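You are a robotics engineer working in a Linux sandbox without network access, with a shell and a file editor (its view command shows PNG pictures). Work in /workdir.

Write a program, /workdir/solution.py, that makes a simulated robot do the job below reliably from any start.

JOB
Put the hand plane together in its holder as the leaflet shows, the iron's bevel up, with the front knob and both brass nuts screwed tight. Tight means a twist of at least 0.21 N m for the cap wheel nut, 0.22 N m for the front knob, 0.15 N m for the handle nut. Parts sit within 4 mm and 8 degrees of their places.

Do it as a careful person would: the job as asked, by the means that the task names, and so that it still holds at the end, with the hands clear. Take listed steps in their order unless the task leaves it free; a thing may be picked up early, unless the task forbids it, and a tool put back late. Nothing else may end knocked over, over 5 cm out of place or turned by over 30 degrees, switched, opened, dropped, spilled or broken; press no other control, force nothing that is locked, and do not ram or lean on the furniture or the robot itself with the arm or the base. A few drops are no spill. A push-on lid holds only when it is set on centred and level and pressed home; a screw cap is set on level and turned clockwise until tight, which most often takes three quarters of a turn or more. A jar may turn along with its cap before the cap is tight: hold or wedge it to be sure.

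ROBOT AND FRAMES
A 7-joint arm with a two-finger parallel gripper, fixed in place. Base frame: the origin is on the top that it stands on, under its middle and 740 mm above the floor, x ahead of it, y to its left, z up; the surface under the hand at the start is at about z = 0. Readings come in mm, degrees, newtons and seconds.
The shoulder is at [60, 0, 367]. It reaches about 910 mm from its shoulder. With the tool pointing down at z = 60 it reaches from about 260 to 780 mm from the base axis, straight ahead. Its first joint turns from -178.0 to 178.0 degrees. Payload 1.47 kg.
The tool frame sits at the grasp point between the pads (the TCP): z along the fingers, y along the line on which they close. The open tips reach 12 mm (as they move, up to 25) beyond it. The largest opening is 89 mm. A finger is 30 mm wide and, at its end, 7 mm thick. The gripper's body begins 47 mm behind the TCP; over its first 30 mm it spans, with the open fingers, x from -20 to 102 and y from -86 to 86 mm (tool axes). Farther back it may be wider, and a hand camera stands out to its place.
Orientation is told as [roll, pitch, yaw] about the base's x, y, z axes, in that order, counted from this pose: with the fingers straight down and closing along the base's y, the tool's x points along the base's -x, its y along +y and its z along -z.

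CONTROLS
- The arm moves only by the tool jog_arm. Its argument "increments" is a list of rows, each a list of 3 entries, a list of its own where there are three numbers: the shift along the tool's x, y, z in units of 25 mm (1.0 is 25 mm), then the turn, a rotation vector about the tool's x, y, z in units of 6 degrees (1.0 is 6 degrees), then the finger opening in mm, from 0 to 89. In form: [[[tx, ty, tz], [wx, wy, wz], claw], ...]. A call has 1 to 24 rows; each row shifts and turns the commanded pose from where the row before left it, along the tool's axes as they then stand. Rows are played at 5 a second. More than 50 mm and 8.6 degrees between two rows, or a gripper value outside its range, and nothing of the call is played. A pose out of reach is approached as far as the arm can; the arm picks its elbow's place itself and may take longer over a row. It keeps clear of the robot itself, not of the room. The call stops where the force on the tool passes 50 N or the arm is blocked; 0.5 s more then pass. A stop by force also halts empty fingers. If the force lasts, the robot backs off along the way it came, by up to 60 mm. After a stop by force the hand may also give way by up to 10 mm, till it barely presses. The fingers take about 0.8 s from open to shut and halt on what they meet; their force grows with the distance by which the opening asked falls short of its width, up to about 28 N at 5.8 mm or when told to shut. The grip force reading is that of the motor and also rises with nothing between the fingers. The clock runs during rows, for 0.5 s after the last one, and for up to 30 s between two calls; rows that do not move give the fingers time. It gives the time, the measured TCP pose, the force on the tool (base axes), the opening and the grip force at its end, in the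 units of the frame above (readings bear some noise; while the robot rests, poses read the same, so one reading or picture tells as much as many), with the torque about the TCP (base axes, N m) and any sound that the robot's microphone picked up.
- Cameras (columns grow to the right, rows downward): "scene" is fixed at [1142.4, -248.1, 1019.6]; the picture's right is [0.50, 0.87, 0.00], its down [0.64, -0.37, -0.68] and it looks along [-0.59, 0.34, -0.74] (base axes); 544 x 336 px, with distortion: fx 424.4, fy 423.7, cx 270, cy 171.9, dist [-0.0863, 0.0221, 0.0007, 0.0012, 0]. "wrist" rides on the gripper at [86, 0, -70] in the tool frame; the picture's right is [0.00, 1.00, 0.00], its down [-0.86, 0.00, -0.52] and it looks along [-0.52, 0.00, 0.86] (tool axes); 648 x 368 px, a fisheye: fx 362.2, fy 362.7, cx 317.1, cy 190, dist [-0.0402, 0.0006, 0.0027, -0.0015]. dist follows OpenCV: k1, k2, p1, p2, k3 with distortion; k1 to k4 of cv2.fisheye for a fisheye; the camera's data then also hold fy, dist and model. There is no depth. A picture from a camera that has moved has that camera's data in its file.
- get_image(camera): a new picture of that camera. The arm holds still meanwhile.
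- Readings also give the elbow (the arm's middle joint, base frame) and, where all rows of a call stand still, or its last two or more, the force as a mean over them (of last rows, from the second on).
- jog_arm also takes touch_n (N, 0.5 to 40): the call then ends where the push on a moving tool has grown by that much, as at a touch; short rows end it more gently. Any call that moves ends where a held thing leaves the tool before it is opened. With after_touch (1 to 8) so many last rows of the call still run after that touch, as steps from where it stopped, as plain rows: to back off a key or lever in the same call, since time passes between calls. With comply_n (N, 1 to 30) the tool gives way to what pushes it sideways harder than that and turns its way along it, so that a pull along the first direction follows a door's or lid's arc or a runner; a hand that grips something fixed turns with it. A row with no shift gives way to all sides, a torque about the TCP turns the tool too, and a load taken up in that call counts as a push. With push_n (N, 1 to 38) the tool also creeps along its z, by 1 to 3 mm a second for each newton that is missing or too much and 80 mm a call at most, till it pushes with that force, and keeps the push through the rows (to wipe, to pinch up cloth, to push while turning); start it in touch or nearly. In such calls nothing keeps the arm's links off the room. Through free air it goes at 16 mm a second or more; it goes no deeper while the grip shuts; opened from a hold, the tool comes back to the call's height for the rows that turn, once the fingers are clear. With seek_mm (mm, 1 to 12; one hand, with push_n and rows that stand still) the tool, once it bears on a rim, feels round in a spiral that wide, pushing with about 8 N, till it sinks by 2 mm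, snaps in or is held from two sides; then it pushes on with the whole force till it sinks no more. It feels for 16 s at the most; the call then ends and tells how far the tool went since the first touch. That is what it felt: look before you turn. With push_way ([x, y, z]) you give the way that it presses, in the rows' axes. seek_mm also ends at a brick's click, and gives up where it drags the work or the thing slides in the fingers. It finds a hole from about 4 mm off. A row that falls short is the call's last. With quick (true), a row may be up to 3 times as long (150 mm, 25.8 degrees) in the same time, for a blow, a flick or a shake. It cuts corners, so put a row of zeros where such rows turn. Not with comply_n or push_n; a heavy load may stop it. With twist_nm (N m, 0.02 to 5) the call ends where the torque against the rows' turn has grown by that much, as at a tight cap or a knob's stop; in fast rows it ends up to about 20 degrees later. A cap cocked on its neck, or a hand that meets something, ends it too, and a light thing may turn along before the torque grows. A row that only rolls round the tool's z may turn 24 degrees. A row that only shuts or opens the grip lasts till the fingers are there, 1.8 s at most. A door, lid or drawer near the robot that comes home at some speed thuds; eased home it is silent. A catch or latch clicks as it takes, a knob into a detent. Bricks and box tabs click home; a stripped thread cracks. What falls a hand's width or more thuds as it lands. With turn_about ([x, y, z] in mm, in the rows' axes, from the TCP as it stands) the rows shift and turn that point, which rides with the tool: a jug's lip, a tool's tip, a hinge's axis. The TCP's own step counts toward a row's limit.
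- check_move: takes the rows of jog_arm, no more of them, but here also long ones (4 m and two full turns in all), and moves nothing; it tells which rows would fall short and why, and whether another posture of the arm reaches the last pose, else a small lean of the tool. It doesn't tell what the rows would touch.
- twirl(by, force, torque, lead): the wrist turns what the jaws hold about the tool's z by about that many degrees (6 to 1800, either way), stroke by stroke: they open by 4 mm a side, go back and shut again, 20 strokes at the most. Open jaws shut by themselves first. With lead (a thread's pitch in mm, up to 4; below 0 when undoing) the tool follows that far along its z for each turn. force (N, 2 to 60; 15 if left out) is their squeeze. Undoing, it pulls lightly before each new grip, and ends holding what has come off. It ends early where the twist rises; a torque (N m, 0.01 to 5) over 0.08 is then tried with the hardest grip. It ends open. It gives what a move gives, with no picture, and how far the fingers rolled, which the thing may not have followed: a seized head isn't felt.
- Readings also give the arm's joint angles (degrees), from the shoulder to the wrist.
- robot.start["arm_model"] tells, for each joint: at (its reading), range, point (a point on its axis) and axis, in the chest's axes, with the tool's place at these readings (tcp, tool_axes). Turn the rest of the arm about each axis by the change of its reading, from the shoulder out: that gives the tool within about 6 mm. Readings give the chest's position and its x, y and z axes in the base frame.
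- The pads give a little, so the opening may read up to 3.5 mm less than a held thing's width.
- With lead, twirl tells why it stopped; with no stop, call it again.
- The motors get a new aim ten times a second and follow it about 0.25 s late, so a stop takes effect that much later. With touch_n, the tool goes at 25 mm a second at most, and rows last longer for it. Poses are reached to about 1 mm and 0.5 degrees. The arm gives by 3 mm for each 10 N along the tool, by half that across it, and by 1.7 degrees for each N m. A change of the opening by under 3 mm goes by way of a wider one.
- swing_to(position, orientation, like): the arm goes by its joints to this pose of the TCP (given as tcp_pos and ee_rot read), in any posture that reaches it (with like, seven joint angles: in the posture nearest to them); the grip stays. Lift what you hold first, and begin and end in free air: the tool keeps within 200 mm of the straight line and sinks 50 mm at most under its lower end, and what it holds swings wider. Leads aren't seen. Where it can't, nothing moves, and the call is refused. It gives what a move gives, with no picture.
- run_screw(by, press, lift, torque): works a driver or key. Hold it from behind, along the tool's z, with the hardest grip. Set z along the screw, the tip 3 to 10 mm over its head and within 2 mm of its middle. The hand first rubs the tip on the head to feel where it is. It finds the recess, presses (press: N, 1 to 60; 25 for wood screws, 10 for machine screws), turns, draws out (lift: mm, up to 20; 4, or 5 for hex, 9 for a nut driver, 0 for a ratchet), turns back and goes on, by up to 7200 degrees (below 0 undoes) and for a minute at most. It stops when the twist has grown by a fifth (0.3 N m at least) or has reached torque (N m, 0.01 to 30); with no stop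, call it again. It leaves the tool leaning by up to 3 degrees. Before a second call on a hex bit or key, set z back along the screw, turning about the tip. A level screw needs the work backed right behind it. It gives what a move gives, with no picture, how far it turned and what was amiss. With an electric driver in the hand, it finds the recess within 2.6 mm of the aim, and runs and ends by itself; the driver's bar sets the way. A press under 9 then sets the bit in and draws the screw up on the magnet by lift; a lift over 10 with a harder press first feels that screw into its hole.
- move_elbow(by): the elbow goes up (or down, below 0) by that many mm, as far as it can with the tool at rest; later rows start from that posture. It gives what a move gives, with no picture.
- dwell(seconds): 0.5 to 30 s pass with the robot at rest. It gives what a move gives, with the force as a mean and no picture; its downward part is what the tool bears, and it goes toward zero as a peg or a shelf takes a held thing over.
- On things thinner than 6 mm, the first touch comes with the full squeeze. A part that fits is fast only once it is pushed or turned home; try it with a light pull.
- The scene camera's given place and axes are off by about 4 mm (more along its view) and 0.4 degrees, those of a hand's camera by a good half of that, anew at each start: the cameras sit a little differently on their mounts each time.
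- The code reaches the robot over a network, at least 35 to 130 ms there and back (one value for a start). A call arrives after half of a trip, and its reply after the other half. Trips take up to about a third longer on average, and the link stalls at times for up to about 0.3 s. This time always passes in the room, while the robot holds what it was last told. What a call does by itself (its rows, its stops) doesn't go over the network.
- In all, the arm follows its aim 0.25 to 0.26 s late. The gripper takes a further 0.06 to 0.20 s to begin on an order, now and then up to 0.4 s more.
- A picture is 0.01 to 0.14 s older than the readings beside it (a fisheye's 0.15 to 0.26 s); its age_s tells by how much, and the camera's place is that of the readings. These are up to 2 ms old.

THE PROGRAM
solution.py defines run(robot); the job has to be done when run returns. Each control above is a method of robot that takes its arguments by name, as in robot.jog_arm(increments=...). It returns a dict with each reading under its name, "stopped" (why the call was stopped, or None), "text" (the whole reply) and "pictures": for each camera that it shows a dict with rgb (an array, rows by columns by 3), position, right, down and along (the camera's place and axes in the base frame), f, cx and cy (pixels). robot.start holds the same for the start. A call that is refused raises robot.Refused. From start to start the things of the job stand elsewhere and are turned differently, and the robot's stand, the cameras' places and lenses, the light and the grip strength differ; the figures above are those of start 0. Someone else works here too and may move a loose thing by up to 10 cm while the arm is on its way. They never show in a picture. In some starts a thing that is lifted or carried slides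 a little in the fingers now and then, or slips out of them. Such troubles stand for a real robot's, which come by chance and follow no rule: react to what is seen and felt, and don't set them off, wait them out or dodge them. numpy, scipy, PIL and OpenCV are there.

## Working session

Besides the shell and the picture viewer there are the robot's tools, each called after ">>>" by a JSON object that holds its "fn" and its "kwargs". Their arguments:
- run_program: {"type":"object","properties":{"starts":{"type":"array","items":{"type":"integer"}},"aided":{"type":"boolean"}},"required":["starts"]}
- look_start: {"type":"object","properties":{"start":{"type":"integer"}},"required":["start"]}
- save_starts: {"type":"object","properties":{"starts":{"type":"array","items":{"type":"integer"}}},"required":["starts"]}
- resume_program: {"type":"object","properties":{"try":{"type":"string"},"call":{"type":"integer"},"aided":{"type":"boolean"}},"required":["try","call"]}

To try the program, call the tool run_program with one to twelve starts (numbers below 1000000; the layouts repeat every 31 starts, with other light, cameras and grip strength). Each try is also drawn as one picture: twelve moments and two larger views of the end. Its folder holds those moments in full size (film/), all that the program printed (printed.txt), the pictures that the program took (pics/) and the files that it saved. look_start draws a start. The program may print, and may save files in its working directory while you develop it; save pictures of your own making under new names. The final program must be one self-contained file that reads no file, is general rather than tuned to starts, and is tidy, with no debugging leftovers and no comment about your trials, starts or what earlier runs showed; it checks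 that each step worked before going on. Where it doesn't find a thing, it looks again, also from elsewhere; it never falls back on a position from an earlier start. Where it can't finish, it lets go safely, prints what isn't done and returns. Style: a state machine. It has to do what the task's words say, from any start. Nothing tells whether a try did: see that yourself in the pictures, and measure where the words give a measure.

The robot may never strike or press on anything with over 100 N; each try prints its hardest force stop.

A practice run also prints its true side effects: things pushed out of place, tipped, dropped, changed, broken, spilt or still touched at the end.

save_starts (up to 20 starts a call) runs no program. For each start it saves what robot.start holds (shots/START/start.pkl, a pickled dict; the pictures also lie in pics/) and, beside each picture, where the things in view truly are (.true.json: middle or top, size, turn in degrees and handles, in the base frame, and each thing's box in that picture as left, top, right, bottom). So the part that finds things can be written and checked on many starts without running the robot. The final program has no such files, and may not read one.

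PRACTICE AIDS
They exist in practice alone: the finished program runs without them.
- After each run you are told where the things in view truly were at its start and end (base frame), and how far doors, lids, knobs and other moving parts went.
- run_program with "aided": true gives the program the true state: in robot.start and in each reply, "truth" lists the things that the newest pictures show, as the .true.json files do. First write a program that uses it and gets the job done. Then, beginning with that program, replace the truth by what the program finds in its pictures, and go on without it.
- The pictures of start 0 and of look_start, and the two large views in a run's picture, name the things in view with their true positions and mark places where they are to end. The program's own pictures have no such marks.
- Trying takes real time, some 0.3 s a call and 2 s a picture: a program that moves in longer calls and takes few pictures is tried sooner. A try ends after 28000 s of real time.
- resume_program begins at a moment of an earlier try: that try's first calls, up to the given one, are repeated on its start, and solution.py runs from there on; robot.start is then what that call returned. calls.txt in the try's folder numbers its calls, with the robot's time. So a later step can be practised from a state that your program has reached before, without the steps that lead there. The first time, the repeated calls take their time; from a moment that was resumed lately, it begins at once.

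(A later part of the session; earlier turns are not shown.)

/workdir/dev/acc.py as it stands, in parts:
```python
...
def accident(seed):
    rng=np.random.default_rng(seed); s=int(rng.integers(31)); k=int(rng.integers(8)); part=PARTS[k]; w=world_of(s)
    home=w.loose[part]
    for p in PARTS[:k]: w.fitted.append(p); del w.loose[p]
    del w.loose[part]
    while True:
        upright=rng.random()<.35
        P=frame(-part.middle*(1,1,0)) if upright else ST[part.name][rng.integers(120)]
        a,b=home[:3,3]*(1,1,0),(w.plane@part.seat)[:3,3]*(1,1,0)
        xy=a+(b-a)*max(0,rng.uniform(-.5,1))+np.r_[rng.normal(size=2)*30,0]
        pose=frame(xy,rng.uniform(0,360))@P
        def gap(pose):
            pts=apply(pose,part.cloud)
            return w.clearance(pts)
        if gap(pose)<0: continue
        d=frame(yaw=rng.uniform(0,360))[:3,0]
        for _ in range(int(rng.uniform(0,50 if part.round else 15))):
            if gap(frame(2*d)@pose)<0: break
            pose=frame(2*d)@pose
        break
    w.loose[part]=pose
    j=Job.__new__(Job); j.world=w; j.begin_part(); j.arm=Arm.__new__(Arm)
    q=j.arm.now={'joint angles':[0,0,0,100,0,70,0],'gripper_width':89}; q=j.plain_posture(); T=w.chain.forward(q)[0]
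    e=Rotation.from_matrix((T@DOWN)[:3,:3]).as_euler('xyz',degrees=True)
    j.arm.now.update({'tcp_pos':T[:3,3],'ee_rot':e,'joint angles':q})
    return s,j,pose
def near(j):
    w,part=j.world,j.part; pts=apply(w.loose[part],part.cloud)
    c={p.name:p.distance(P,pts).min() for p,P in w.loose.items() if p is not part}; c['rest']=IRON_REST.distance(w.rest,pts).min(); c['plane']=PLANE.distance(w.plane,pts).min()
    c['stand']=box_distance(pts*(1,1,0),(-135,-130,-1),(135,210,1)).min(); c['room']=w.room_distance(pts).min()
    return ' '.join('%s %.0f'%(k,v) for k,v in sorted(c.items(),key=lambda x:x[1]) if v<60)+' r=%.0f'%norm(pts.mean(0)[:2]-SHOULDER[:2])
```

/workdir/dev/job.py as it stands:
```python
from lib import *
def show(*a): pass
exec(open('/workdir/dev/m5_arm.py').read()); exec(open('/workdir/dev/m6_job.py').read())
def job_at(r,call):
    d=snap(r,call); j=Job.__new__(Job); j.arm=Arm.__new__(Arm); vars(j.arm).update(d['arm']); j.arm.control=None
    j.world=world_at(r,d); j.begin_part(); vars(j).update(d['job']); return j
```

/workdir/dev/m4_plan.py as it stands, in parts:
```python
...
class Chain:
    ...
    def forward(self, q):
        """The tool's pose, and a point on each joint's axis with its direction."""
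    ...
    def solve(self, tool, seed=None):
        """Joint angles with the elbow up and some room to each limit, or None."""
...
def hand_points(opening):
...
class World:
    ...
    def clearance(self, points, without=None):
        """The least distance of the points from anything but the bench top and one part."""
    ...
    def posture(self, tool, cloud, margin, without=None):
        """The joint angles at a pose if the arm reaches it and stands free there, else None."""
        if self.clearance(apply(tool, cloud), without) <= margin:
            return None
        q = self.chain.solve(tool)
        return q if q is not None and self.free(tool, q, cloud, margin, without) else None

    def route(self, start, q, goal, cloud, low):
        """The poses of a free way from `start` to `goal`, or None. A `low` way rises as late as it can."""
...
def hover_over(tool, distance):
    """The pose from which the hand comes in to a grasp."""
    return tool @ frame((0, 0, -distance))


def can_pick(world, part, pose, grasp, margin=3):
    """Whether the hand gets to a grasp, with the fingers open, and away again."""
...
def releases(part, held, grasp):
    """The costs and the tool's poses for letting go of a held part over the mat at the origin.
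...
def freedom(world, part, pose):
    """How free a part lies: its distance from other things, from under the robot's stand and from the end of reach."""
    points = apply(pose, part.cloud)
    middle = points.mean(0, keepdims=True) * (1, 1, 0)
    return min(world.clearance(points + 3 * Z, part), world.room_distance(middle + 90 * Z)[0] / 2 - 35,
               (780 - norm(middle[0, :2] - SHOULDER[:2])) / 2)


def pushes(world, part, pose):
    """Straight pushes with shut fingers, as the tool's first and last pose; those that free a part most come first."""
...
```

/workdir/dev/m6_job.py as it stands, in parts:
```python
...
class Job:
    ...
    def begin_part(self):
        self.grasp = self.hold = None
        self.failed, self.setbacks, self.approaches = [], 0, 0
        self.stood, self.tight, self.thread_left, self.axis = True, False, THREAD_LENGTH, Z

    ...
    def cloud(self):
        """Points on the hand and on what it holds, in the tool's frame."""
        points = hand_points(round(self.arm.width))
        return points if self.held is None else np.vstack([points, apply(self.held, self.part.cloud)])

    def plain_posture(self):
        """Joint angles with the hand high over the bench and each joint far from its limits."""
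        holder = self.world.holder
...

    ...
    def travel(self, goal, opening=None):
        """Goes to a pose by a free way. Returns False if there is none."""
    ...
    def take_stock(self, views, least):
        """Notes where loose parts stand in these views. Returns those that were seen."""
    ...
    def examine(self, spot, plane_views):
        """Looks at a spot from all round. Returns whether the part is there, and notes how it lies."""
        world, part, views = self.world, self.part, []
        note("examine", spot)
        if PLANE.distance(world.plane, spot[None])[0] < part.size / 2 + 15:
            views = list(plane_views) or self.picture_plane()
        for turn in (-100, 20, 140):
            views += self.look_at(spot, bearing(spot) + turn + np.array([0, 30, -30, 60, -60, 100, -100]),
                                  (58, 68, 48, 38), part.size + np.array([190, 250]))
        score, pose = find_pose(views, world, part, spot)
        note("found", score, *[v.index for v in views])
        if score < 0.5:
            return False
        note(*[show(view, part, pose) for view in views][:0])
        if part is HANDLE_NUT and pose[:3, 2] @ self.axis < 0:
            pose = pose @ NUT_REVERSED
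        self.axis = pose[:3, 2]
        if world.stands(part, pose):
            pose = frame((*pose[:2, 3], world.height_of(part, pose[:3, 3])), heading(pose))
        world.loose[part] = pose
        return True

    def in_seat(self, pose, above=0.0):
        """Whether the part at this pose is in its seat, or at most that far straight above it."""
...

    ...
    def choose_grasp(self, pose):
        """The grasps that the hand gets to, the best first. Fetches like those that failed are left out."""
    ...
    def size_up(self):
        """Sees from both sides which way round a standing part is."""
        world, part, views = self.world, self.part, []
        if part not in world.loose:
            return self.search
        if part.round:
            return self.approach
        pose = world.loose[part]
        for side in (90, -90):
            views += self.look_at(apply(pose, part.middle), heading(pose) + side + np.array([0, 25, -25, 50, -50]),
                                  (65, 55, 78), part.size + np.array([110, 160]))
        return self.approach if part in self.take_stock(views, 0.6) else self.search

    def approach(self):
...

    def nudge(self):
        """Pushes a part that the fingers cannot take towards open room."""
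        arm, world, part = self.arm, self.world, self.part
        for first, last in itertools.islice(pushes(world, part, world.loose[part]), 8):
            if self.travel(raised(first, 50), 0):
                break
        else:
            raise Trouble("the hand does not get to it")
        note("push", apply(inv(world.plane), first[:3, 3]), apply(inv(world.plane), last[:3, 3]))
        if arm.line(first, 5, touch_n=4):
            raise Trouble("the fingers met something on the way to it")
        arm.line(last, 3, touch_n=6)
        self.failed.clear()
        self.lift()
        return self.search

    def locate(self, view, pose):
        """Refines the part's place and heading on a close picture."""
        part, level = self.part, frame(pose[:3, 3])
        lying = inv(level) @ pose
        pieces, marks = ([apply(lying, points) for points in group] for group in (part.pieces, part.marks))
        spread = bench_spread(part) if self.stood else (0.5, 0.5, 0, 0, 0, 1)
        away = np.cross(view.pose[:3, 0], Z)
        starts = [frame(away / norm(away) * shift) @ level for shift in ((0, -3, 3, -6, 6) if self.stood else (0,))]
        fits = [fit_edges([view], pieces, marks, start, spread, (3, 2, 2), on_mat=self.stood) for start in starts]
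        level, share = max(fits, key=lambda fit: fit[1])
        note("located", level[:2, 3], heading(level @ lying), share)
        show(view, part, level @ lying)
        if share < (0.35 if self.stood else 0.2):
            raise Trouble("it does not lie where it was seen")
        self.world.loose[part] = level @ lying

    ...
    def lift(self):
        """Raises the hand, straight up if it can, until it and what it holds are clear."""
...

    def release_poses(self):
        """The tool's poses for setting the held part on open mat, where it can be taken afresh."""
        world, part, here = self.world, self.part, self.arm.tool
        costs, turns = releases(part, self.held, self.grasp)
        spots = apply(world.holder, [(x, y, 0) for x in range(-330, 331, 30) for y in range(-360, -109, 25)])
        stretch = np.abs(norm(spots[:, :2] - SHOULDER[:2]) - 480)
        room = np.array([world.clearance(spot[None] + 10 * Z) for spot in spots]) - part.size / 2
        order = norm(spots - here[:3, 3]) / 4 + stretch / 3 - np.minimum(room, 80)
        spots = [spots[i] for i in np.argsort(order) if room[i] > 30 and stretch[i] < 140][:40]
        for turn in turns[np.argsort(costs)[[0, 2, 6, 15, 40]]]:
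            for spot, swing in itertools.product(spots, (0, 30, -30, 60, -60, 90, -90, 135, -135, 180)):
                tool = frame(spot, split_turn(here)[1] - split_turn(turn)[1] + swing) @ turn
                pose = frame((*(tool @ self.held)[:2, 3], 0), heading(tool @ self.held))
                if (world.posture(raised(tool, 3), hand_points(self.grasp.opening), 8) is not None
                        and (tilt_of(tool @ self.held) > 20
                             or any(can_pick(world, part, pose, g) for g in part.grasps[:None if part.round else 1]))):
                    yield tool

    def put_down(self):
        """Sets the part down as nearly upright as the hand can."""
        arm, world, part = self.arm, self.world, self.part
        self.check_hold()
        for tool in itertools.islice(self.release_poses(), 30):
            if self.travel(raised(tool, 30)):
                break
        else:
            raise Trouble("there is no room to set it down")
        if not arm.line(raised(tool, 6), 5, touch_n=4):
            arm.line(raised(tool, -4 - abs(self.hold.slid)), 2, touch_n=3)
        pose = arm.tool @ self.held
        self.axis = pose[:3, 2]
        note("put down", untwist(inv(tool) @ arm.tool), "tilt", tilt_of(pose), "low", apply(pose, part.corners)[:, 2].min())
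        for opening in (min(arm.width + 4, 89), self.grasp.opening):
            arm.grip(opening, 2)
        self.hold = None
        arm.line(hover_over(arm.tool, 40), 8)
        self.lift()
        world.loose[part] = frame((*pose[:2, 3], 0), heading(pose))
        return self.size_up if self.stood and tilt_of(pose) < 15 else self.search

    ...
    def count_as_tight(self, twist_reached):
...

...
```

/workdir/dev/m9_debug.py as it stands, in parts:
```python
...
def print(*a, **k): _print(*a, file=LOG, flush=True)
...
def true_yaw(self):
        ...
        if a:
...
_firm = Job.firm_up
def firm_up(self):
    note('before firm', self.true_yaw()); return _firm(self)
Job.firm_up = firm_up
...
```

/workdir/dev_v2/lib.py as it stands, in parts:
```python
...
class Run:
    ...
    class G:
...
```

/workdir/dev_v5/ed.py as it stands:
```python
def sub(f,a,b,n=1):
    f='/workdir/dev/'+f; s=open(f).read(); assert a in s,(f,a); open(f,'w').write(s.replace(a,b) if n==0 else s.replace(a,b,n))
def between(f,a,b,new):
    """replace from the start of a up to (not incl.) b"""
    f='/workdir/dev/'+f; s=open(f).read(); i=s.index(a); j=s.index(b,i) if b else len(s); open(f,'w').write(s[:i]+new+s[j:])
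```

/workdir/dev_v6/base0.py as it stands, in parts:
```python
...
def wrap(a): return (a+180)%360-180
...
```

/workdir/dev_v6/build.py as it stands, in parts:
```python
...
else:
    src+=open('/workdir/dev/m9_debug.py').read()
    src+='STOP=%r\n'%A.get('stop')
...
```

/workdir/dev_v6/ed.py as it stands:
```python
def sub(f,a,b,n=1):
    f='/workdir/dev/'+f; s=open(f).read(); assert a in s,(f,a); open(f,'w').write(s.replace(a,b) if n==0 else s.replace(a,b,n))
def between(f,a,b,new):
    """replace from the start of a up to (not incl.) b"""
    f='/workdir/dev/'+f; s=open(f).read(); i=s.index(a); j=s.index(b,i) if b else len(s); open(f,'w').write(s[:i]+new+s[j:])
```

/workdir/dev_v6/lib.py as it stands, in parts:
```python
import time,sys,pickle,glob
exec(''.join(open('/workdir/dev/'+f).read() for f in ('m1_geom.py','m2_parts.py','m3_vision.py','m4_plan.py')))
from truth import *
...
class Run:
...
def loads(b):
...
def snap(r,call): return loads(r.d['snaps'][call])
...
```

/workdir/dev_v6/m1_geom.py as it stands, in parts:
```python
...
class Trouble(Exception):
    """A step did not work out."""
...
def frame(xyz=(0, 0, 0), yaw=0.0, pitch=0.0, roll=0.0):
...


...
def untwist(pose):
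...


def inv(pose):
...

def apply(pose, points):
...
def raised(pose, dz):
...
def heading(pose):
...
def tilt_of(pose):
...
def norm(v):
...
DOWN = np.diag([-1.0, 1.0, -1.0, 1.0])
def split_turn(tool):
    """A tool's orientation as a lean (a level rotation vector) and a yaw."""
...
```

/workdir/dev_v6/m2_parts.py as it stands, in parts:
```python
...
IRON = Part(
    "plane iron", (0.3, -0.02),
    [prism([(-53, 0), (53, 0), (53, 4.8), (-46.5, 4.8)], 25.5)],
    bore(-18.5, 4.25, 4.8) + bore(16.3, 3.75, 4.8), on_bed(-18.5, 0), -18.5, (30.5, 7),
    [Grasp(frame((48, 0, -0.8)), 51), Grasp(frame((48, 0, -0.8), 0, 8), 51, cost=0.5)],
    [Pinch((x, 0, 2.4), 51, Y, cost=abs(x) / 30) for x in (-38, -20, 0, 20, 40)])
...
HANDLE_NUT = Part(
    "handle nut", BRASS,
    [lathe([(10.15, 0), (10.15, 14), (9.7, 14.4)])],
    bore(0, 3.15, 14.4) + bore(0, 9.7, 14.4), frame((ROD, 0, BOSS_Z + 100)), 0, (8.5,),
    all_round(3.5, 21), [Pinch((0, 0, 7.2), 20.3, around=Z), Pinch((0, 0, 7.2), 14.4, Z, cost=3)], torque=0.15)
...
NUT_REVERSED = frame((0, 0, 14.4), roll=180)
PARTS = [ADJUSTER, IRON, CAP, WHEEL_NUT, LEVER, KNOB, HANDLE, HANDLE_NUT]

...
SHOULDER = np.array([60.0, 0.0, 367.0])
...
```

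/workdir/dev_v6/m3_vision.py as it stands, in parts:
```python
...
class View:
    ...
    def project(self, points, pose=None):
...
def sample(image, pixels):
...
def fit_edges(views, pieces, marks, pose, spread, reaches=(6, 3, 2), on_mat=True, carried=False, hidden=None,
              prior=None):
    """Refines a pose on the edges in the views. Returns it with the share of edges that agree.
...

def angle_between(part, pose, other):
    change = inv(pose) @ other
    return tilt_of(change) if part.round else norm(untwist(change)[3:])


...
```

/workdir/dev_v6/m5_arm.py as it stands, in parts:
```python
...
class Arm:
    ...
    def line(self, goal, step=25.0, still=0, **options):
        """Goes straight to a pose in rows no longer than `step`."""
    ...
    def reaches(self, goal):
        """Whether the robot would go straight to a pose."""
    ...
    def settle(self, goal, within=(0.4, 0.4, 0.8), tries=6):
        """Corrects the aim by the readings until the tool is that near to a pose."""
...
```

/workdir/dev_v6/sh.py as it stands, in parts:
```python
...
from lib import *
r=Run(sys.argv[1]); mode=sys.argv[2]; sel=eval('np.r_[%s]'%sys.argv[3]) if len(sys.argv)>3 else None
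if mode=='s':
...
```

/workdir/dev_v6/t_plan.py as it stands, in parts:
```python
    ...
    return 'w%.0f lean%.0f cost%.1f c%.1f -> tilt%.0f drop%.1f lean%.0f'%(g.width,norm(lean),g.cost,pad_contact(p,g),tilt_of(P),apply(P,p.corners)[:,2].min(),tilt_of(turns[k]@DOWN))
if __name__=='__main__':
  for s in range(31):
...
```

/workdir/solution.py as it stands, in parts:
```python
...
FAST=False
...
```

View /workdir/pics/o.png

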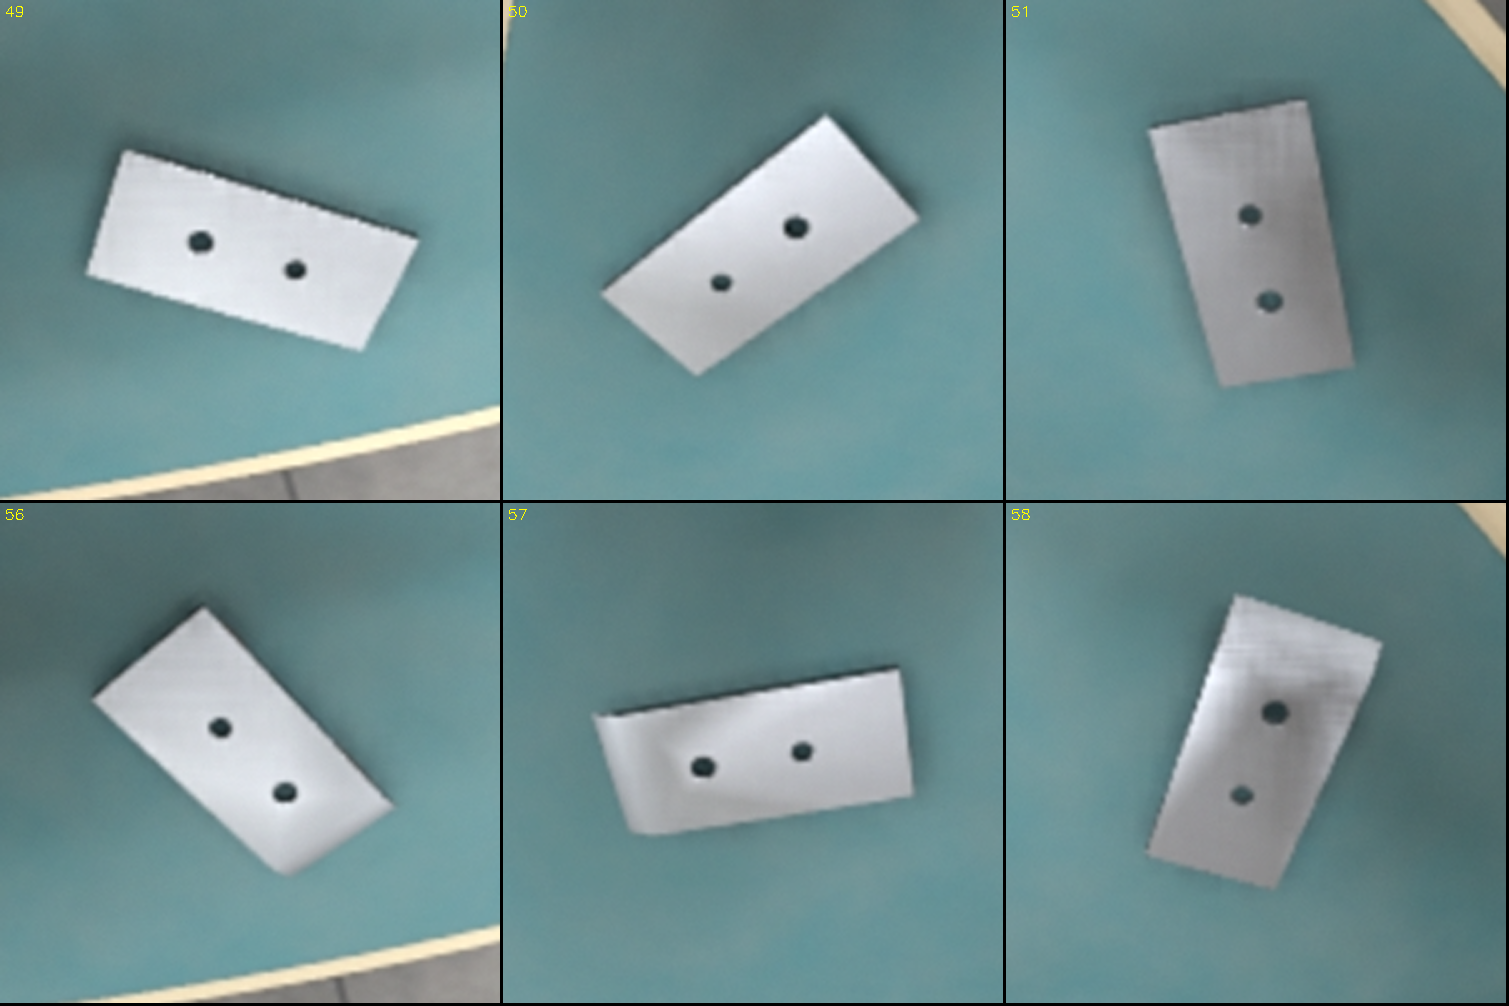

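```bash
cd /workdir/dev; python3 - <<'E'
from ed import *
sub('m2_parts.py','PARTS = [ADJ','IRON_REVERSED = frame((0, 0, 4.8), roll=180)\nPARTS = [ADJ')
sub('m3_vision.py','def angle_between(','''def by_its_bevel(views, pose):
    """The iron's pose, turned round or over as its bevel shows: facing up, that clips a corner on the far side."""
    upright = pose if tilt_of(pose) < 90 else pose @ IRON_REVERSED
    clipped = {-1: [], 1: []}
    for view in views:
        seen = fit_edges([view], IRON.pieces, IRON.marks, upright, (2, 2, 0, 0, 0, 2), (3, 2, 2))[0]
        eye = apply(inv(seen), view.pose[:3, 3])
        for end in clipped if abs(eye[1]) > 0.28 * eye[2] > 0 else ():
            lines = [[(end * x, -25.5 * np.sign(eye[1]), z) for z in np.arange(0.5, 13, 0.5)] for x in (50.5, 44)]
            corner, flank = solid = sample(view.solid, view.project(apply(seen, np.array(lines))))
            if flank[:4].min() > 0.45 and solid[:, -6:].max() < 0.3:
                clipped[end].append(1 - corner[:13].sum() / flank[:13].sum())
    note("bevel", clipped)
    front, rear = (max(clipped[end], default=0) for end in (-1, 1))
    if rear > max(front, 0.25):
        return upright @ frame(yaw=180)
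    return upright @ IRON_REVERSED if clipped[-1] and front < 0.2 else upright


def angle_between(''')
sub('m6_job.py','''        if part is HANDLE_NUT and pose[:3, 2] @ self.axis < 0:
''','''        if part is IRON and not self.in_seat(pose):
            pose = by_its_bevel(views, pose)
        if part is HANDLE_NUT and pose[:3, 2] @ self.axis < 0:
''')
sub('m6_job.py','''        return self.approach if part in self.take_stock(views, 0.6) else self.search
''','''        if part not in self.take_stock(views, 0.6):
            return self.search
        if part is IRON:
            world.loose[part] = by_its_bevel(views, world.loose[part])
        return self.approach
''')
E
cat > t38.py <<'E'
from lib import *
def note(*a):
    if a[0]=='bevel': print('   ',{k:np.round(v,2).tolist() for k,v in a[1].items()},end=' ')
import lib; lib.note=note
for d in sorted(glob.glob('/workdir/runs/033*')+glob.glob('/workdir/runs/039*')+glob.glob('/workdir/runs/041*')):
    name=d.split('/')[-1]; r=Run('%d.%s'%(int(name[:3]),name.split('start')[1])); V=r.d['views']
    calls=sorted(r.d['snaps']); groups={}
    for i,v in enumerate(V):
        if v['state'] in ('size_up plane iron',): groups.setdefault(min(c for c in calls if c>=v['call']),[]).append(i)
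    for b in r.d['exams']:
        e=loads(b)
        if e['part'] is IRON: groups[min(c for c in calls if c>=e['call'])]=[v[0] for v in e['views']]
    for c,idx in groups.items():
        P=snap(r,c)['world']['loose'].get(IRON)
        if P is None: continue
        print(name,V[idx[0]]['state'][:7],end=''); Q=by_its_bevel([r.view(i) for i in idx],P); print('tilt %.0f -> %.0f'%(tilt_of(P),tilt_of(Q)),'turn %.0f'%wrap(heading(Q)-heading(P)))
E
python3 t38.py
```

```text
033_start62 size_up    {-1: [0.5299999713897705, 0.7300000190734863], 1: [0.029999999329447746, 0.009999999776482582]} tilt 0 -> 0 turn 0
033_start63 size_up    {-1: [0.5199999809265137, 0.6499999761581421], 1: [-0.09000000357627869, 0.03999999910593033]} tilt 0 -> 0 turn 0
033_start64 size_up    {-1: [0.7200000286102295], 1: [0.009999999776482582]} tilt 0 -> 0 turn 0
033_start65 size_up    {-1: [0.6899999976158142], 1: [0.03999999910593033]} tilt 0 -> 0 turn 0
033_start66 size_up    {-1: [0.6399999856948853], 1: [-0.009999999776482582]} tilt 0 -> 0 turn 0
033_start66 size_up    {-1: [0.550000011920929, 0.699999988079071], 1: [0.029999999329447746, -0.03999999910593033]} tilt 0 -> 0 turn 0
033_start67 size_up    {-1: [0.6899999976158142, 0.6000000238418579], 1: [0.07000000029802322, 0.03999999910593033]} tilt 0 -> 0 turn 0
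033_start67 size_up    {-1: [0.5099999904632568, 0.7699999809265137], 1: [-0.0, -0.009999999776482582]} tilt 0 -> 0 turn 0
033_start68 size_up    {-1: [0.5799999833106995, 0.550000011920929], 1: [-0.0, -0.019999999552965164]} tilt 0 -> 0 turn 0
033_start68 size_up    {-1: [0.5600000023841858, 0.49000000953674316], 1: [-0.019999999552965164, 0.0]} tilt 0 -> 0 turn 0
033_start68 size_up    {-1: [0.6399999856948853, 0.5199999809265137], 1: [-0.029999999329447746, -0.019999999552965164]} tilt 0 -> 0 turn 0
033_start68 search     {-1: [0.05000000074505806, 0.0], 1: [0.009999999776482582, 0.029999999329447746]} tilt 180 -> 180 turn 0
033_start68 search     {-1: [0.6100000143051147, 0.5600000023841858], 1: [-0.05000000074505806, 0.05000000074505806]} tilt 0 -> 0 turn 0
033_start69 size_up    {-1: [0.5699999928474426, 0.6100000143051147], 1: [0.029999999329447746, 0.019999999552965164]} tilt 0 -> 0 turn 0
033_start69 search     {-1: [0.7599999904632568], 1: [0.019999999552965164, 0.2199999988079071]} tilt 0 -> 0 turn 0
033_start70 size_up    {-1: [0.5199999809265137, 0.7300000190734863], 1: [0.05999999865889549, 0.03999999910593033]} tilt 0 -> 0 turn 0
033_start71 size_up    {-1: [0.7099999785423279], 1: [0.029999999329447746]} tilt 0 -> 0 turn 0
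033_start72 size_up    {-1: [0.6899999976158142, 0.6499999761581421], 1: [-0.009999999776482582, -0.009999999776482582]} tilt 0 -> 0 turn 0
033_start73 size_up    {-1: [], 1: []} tilt 0 -> 0 turn 0
033_start73 size_up    {-1: [0.6600000262260437, 0.6600000262260437], 1: [0.05000000074505806, 0.03999999910593033]} tilt 0 -> 0 turn 0
033_start73 search     {-1: [0.4699999988079071, 0.6399999856948853], 1: [0.09000000357627869, 0.03999999910593033]} tilt 0 -> 0 turn 0
039_start15 size_up    {-1: [0.6600000262260437, 0.8199999928474426], 1: [-0.019999999552965164, 0.019999999552965164]} tilt 0 -> 0 turn 0
039_start30 size_up    {-1: [0.5299999713897705, 0.5600000023841858], 1: [-0.029999999329447746, 0.03999999910593033]} tilt 0 -> 0 turn 0
039_start75 size_up    {-1: [0.5400000214576721, 0.7900000214576721], 1: [-0.029999999329447746, 0.019999999552965164]} tilt 0 -> 0 turn 0
039_start75 size_up    {-1: [0.6800000071525574, 0.5400000214576721], 1: [0.009999999776482582, 0.029999999329447746]} tilt 0 -> 0 turn 0
039_start75 search     {-1: [0.009999999776482582, -0.05000000074505806], 1: [0.8899999856948853]} tilt 0 -> 0 turn 180
039_start76 size_up    {-1: [0.5899999737739563, 0.6399999856948853], 1: [0.05999999865889549, 0.029999999329447746]} tilt 0 -> 0 turn 0
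039_start84 size_up    {-1: [0.8199999928474426], 1: [0.05000000074505806]} tilt 0 -> 0 turn 0
039_start84 size_up    {-1: [0.5400000214576721, 0.5400000214576721], 1: [0.019999999552965164, 0.10999999940395355]} tilt 0 -> 0 turn 0
039_start84 search     {-1: [0.5899999737739563, 0.6600000262260437], 1: [0.05999999865889549, 0.07000000029802322]} tilt 0 -> 0 turn 0
039_start84 search     {-1: [0.44999998807907104, 0.6000000238418579], 1: [0.10000000149011612, -0.019999999552965164]} tilt 0 -> 0 turn 0
039_start85 size_up    {-1: [0.5699999928474426, 0.6700000166893005], 1: [0.07999999821186066, 0.03999999910593033]} tilt 0 -> 0 turn 0
039_start86 size_up    {-1: [0.5400000214576721, 0.5699999928474426], 1: [0.029999999329447746, 0.0]} tilt 0 -> 0 turn 0
039_start86 search     {-1: [0.6700000166893005, 0.699999988079071], 1: [0.1599999964237213, 0.03999999910593033]} tilt 0 -> 0 turn 0
039_start87 size_up    {-1: [0.6399999856948853], 1: [-0.009999999776482582]} tilt 0 -> 0 turn 0
039_start88 size_up    {-1: [0.550000011920929, 0.5400000214576721], 1: [0.05000000074505806, 0.03999999910593033]} tilt 0 -> 0 turn 0
039_start88 search     {-1: [0.699999988079071], 1: [0.009999999776482582]} tilt 0 -> 0 turn 0
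039_start88 search     {-1: [0.7799999713897705, 0.6800000071525574], 1: [0.10000000149011612, 0.05000000074505806]} tilt 0 -> 0 turn 0
039_start88 search     {-1: [0.5299999713897705, 0.6299999952316284], 1: [0.10999999940395355, -0.0]} tilt 0 -> 0 turn 0
039_start88 search     {-1: [0.5799999833106995, 0.6399999856948853], 1: [0.10000000149011612, 0.07999999821186066]} tilt 0 -> 0 turn 0
039_start89 size_up    {-1: [0.800000011920929], 1: [0.019999999552965164]} tilt 0 -> 0 turn 0
039_start90 size_up    {-1: [0.7300000190734863, 0.6299999952316284], 1: [-0.009999999776482582, 0.029999999329447746]} tilt 0 -> 0 turn 0
039_start91 size_up    {-1: [0.699999988079071, 0.5600000023841858], 1: [0.07000000029802322, 0.019999999552965164]} tilt 0 -> 0 turn 0
039_start91 search     {-1: [0.5699999928474426, 0.6899999976158142, 0.6299999952316284], 1: [0.009999999776482582, 0.11999999731779099, 0.12999999523162842]} tilt 0 -> 0 turn 0
041_start100 size_up    {-1: [0.6600000262260437, 0.6600000262260437], 1: [0.019999999552965164, 0.05000000074505806]} tilt 0 -> 0 turn 0
041_start100 search     {-1: [0.7799999713897705], 1: [0.15000000596046448, 0.1599999964237213]} tilt 0 -> 0 turn 0
041_start15 size_up    {-1: [0.6299999952316284, 0.7400000095367432], 1: [0.029999999329447746, 0.0]} tilt 0 -> 0 turn 0
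041_start30 size_up    {-1: [0.5899999737739563, 0.49000000953674316], 1: [0.03999999910593033, 0.029999999329447746]} tilt 0 -> 0 turn 0
041_start75 size_up    {-1: [0.5099999904632568, 0.5299999713897705], 1: [0.019999999552965164, 0.0]} tilt 0 -> 0 turn 0
041_start75 search     {-1: [0.699999988079071], 1: [-0.029999999329447746, 0.18000000715255737]} tilt 0 -> 0 turn 0
041_start92 size_up    {-1: [0.550000011920929, 0.47999998927116394], 1: [0.009999999776482582, 0.05999999865889549]} tilt 0 -> 0 turn 0
041_start93 size_up    {-1: [0.6399999856948853, 0.7699999809265137], 1: [0.07999999821186066, -0.0]} tilt 0 -> 0 turn 0
041_start93 search     {-1: [0.7200000286102295, 0.6299999952316284, 0.6700000166893005], 1: [0.029999999329447746]} tilt 10 -> 10 turn 0
041_start93 search     {-1: [0.7300000190734863, 0.5199999809265137], 1: [0.05000000074505806, -0.029999999329447746]} tilt 0 -> 0 turn 0
041_start94 size_up    {-1: [0.5699999928474426, 0.7400000095367432], 1: [-0.03999999910593033, 0.019999999552965164]} tilt 0 -> 0 turn 0
041_start95 size_up    {-1: [0.5799999833106995], 1: [0.03999999910593033]} tilt 0 -> 0 turn 0
041_start96 size_up    {-1: [], 1: []} tilt 0 -> 0 turn 0
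041_start97 size_up    {-1: [0.5699999928474426], 1: [0.019999999552965164]} tilt 0 -> 0 turn 0
041_start97 size_up    {-1: [0.5400000214576721, 0.6499999761581421], 1: [0.03999999910593033, -0.0]} tilt 0 -> 0 turn 0
041_start98 size_up    {-1: [0.7200000286102295, 0.5699999928474426], 1: [-0.05999999865889549, 0.029999999329447746]} tilt 0 -> 0 turn 0
041_start98 size_up    {-1: [0.49000000953674316, 0.6899999976158142], 1: [-0.009999999776482582, 0.019999999552965164]} tilt 0 -> 0 turn 0
041_start99 size_up    {-1: [0.5400000214576721, 0.5600000023841858], 1: [0.009999999776482582, -0.0]} tilt 0 -> 0 turn 0
041_start99 search     {-1: [0.6200000047683716, 0.7200000286102295], 1: [0.05000000074505806, 0.09000000357627869]} tilt 0 -> 0 turn 0
041_start99 search     {-1: [0.550000011920929, 0.6700000166893005, 0.699999988079071], 1: [0.029999999329447746]} tilt 179 -> 1 turn 0
041_start99 search     {-1: [0.6200000047683716, 0.6499999761581421, 0.6700000166893005], 1: [0.09000000357627869, 0.09000000357627869, 0.10999999940395355]} tilt 179 -> 1 turn 0
041_start99 search     {-1: [0.4399999976158142, 0.550000011920929, 0.6100000143051147], 1: [0.05000000074505806]} tilt 175 -> 5 turn 0
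041_start99 search     {-1: [0.5600000023841858, 0.5299999713897705, 0.5600000023841858], 1: [-0.019999999552965164, 0.07999999821186066]} tilt 175 -> 5 turn 0
041_start99 search     {-1: [0.10000000149011612], 1: [0.4699999988079071, 0.44999998807907104, 0.5199999809265137]} tilt 5 -> 5 turn -180
041_start99 search     {-1: [0.2199999988079071], 1: [0.5099999904632568, 0.4399999976158142, 0.4699999988079071]} tilt 6 -> 6 turn 180
041_start99 search     {-1: [0.6700000166893005, 0.6700000166893005, 0.6899999976158142], 1: [0.09000000357627869]} tilt 0 -> 0 turn 0
041_start99 search     {-1: [0.6700000166893005, 0.6800000071525574, 0.6299999952316284], 1: [0.1899999976158142]} tilt 1 -> 1 turn 0
041_start99 search     {-1: [0.20999999344348907, 0.20000000298023224], 1: [0.41999998688697815, 0.44999998807907104, 0.46000000834465027]} tilt 6 -> 6 turn -180
041_start99 search     {-1: [0.5699999928474426, 0.6000000238418579, 0.5699999928474426], 1: [0.14000000059604645, 0.07999999821186066]} tilt 5 -> 5 turn 0
041_start99 search     {-1: [0.6299999952316284, 0.6200000047683716, 0.7099999785423279], 1: [0.17000000178813934, 0.12999999523162842]} tilt 178 -> 2 turn 0
```

```bash
cd /workdir/dev; python3 - <<'E'
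from ed import *
between('m6_job.py','    def release_poses(self):','    def put_down(self):','''    def release_poses(self):
        """The tool's poses for setting the held part on open mat, where it can be taken afresh."""
        world, part, here = self.world, self.part, self.arm.tool
        spots = apply(world.holder, [(x, y, 0) for x in range(-330, 331, 30) for y in range(-360, -109, 25)])
        stretch = np.abs(norm(spots[:, :2] - SHOULDER[:2]) - 480)
        room = np.array([world.clearance(spot[None] + 10 * Z) for spot in spots]) - part.size / 2
        order = norm(spots - here[:3, 3]) / 4 + stretch / 3 - np.minimum(room, 80)
        spots = [spots[i] for i in np.argsort(order) if room[i] > 30 and stretch[i] < 140][:40]

        def suits(tool):
            pose = frame((*(tool @ self.held)[:2, 3], 0), heading(tool @ self.held))
            return (world.posture(raised(tool, 3), hand_points(self.grasp.opening), 8) is not None
                    and (tilt_of(tool @ self.held) > 20
                         or any(can_pick(world, part, pose, g) for g in part.grasps[:None if part.round else 1])))

        costs, turns = releases(part, self.held, self.grasp)
        turns = turns[np.argsort(costs)]
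        leans = np.array([tilt_of(turn @ DOWN) for turn in turns])
        for turn in turns[[0, 2, 6, 15] + [np.argmax(leans < most) for most in (56, 36, 16)]]:
            tools = (frame(spot, split_turn(here)[1] - split_turn(turn)[1] + swing) @ turn
                     for spot in spots for swing in (0, 30, -30, 60, -60, 90, -90, 135, -135, 180))
            yield from itertools.islice(filter(suits, tools), 10)

''')
sub('m6_job.py','''        for tool in itertools.islice(self.release_poses(), 30):
''','''        for tool in self.release_poses():
''')
between('m6_job.py','    def nudge(self):','    def locate(self','''    def nudge(self):
        """Pushes a part that the fingers cannot take towards open room, each time in a new way."""
        arm, world, part = self.arm, self.world, self.part
        new = (push for push in pushes(world, part, world.loose[part])
               if all(norm(untwist(inv(tool) @ push[0])) > 18 for tool in self.pushed))
        for first, last in itertools.islice(new, 12):
            if self.travel(hover_over(first, 50), 0) and arm.reaches(first):
                break
        else:
            self.failed.clear()
            raise Trouble("the hand does not get to it")
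        note("push", first[:3, 3], last[:3, 3], split_turn(first))
        self.pushed.append(first)
        if arm.line(first, 5, touch_n=4):
            raise Trouble("the fingers met something on the way to it")
        arm.settle(first, 0.6, 3)
        arm.line(last, 3, touch_n=6)
        self.failed.clear()
        arm.line(hover_over(arm.tool, 15), 5, touch_n=6)
        self.lift()
        return self.search

''')
sub('m6_job.py','self.failed, self.setbacks, self.approaches = [], 0, 0','self.failed, self.pushed, self.setbacks, self.approaches = [], [], 0, 0')
E
cat > t31.py <<'E'
from acc import *
def put_arm(j,T,width):
    q=j.world.chain.solve(T)
    j.arm.now.update({'tcp_pos':T[:3,3],'ee_rot':Rotation.from_matrix((T@DOWN)[:3,:3]).as_euler('xyz',degrees=True),'joint angles':q,'gripper_width':width})
def trial(j,pose):
    w,part,out=j.world,j.part,[]; home=dict(j.arm.now)
    for _ in range(5):
        w.loose[part]=pose
        for g in itertools.islice(j.choose_grasp(pose),8):
            if any(w.route(j.arm.tool,j.arm.joints,hover_over(pose@g.tool,h),np.vstack([hand_points(89),hand_points(g.opening)]),False) for h in (100,70)): break
        else:
            for a,b in itertools.islice(pushes(w,part,pose),12):
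                if w.route(j.arm.tool,j.arm.joints,hover_over(a,50),np.vstack([hand_points(89),hand_points(0)]),False): break
            else: return out+['STUCK']
            out.append('push'); d=(b-a)[:3,3]; pose=frame(d*(1-3/norm(d)))@pose; continue
        if g in part.grasps: return out+['fit']
        j.grasp=g; j.hold=type('H',(),dict(pose=inv(g.tool),slid=0))(); del w.loose[part]
        T=pose@g.tool
        for T2 in (raised(T,45),raised(hover_over(T,30),20),hover_over(T,45)):
            if w.chain.solve(T2) is not None: break
        put_arm(j,T2,g.width); plain=w.chain.forward(j.plain_posture())[0]
        for n,tool in enumerate(j.release_poses()):
            if w.route(j.arm.tool,j.arm.joints,raised(tool,30),j.cloud(),True): return out+['fetch %d tilt %.0f'%(n,tilt_of(tool@j.held))]
            if n==0 and w.route(j.arm.tool,j.arm.joints,plain,j.cloud(),False) is None: out.append('UNWIND'); put_arm(j,plain,g.width); j.arm.now['joint angles']=j.plain_posture()
        return out+['NOROOM']
    return out+['ENDLESS']
if __name__=='__main__':
  for seed in eval('np.r_[%s]'%sys.argv[1]):
    s,j,pose=accident(int(seed)); t=time.time(); n=near(j)
    print(seed,s,j.part.name,'tilt %.0f'%tilt_of(pose),trial(j,pose),'%.0fs'%(time.time()-t),'|',n,flush=True)
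E
export OMP_NUM_THREADS=1 OPENBLAS_NUM_THREADS=1; (timeout 560 python3 t31.py 14,124,215,322,376,400:600 > b0.txt &  timeout 560 python3 t31.py 600:800 > b1.txt; wait); cat b0.txt b1.txt | wc -l; grep -h "STUCK\|push\|NOROOM\|ENDLESS\|UNWIND" b0.txt b1.txt; cat b0.txt b1.txt | grep -o "fetch [0-9]* " | sort | uniq -c
```

```text
260
14 4 plane handle tilt 90 ['push', 'fetch 0 tilt 0'] 13s | handle nut 12 room 56 r=776
124 27 plane handle tilt 90 ['push', 'fetch 3 tilt 35'] 45s | plane 43 room 50 r=817
215 26 handle nut tilt 0 ['push', 'push', 'push', 'push', 'push', 'ENDLESS'] 343s | plane 0 r=590
322 3 lever cap tilt 90 ['push', 'push', 'fetch 0 tilt 60'] 8s | room 1 plane 11 r=677
376 11 cap wheel nut tilt 66 ['push', 'fetch 0 tilt 0'] 17s | front knob 0 plane 31 r=598
603 1 plane iron tilt 0 ['push', 'fit'] 3s | rest 7 plane 17 lever cap 30 r=335
615 26 handle nut tilt 0 ['push', 'fit'] 74s | plane 2 r=594
622 11 plane iron tilt 180 ['push', 'STUCK'] 9s | stand -1 room 0 rest 28 r=124
686 29 mouth lever tilt 90 ['UNWIND', 'fetch 1 tilt 0'] 5s | plane 47 r=456
736 9 front knob tilt 0 ['STUCK'] 60s |  r=929
746 18 mouth lever tilt 158 ['UNWIND', 'fetch 1 tilt 48'] 2s | plane handle 7 plane 48 r=390
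751 29 plane iron tilt 180 ['push', 'fetch 0 tilt 80'] 4s | rest 0 stand 51 lever cap 57 r=183
757 30 front knob tilt 80 ['UNWIND', 'fetch 1 tilt 0'] 2s | plane handle 5 plane 48 r=471
    143 fetch 0 
     19 fetch 1 
      2 fetch 2 
      2 fetch 3 
      1 fetch 4 
```

```bash
cd /workdir/dev
cat > t39.py <<'E'
from t31 import *
for seed in (215,615,622):
    s,j,pose=accident(seed); w=j.world; part=j.part
    print(seed,'in plane frame',apply(inv(w.plane)@pose,part.middle),'base',apply(pose,part.middle),heading(pose),'leaflet',apply(inv(w.plane),w.leaflet[:3,3]), heading(w.plane))
    if seed==622: print(w.rest[:3,3]); continue
    for k in range(3):
        w.loose[part]=pose; t=time.time(); G=list(itertools.islice(j.choose_grasp(pose),8)); t1=time.time()
        print('  grasps',len(G),'%.0fs'%(t1-t),[bool(w.route(j.arm.tool,j.arm.joints,hover_over(pose@g.tool,100),hand_points(89),False)) for g in G[:2]])
        a,b=next(pushes(w,part,pose)); d=(b-a)[:3,3]; pose=frame(d*(1-3/norm(d)))@pose; print('  ->',apply(inv(w.plane)@pose,part.middle),'%.0fs'%(time.time()-t1),freedom(w,part,pose))
E
timeout 500 python3 t39.py
```

```text
215 in plane frame [177.08  -7.45   7.2 ] base [ 614.94 -201.49    7.2 ] -169.28255662470698 leaflet [-20.51 126.24   0.  ] -45.0
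  grasps 0 36s []
  -> [191.83 -62.51   7.2 ] 13s 16.58631732234111
  grasps 8 2s [True, True]
  -> [246.89 -47.76   7.2 ] 1s 62.940341961359806
  grasps 8 0s [True, True]
  -> [ 261.64 -102.82    7.2 ] 0s 70.85423488098763
615 in plane frame [178.96  -2.16   7.2 ] base [ 620.01 -199.07    7.2 ] -73.89535917351778 leaflet [-20.51 126.24   0.  ] -45.0
  grasps 0 38s []
  -> [193.71 -57.22   7.2 ] 13s 16.967940923388067
  grasps 8 2s [True, True]
  -> [248.77 -42.47   7.2 ] 0s 60.65549917981993
  grasps 8 0s [True, True]
  -> [263.52 -97.53   7.2 ] 0s 69.24166566549655
622 in plane frame [-395.42 -134.04    2.4 ] base [104.58 115.96   2.4 ] 105.60399789818479 leaflet [-29.  107.5   0. ] 0.0
[205. 115.   0.]
```

```bash
cd /workdir/dev; python3 - <<'E'
from ed import *
sub('m9_debug.py',"    note('before firm', self.true_yaw()); return _firm(self)","    if FAST: return self.count_as_tight(0)\n    note('before firm', self.true_yaw()); return _firm(self)")
E
./build.py fast drop='(0.05,0.95)' seed=8
```

```text
built 2169 lines
```

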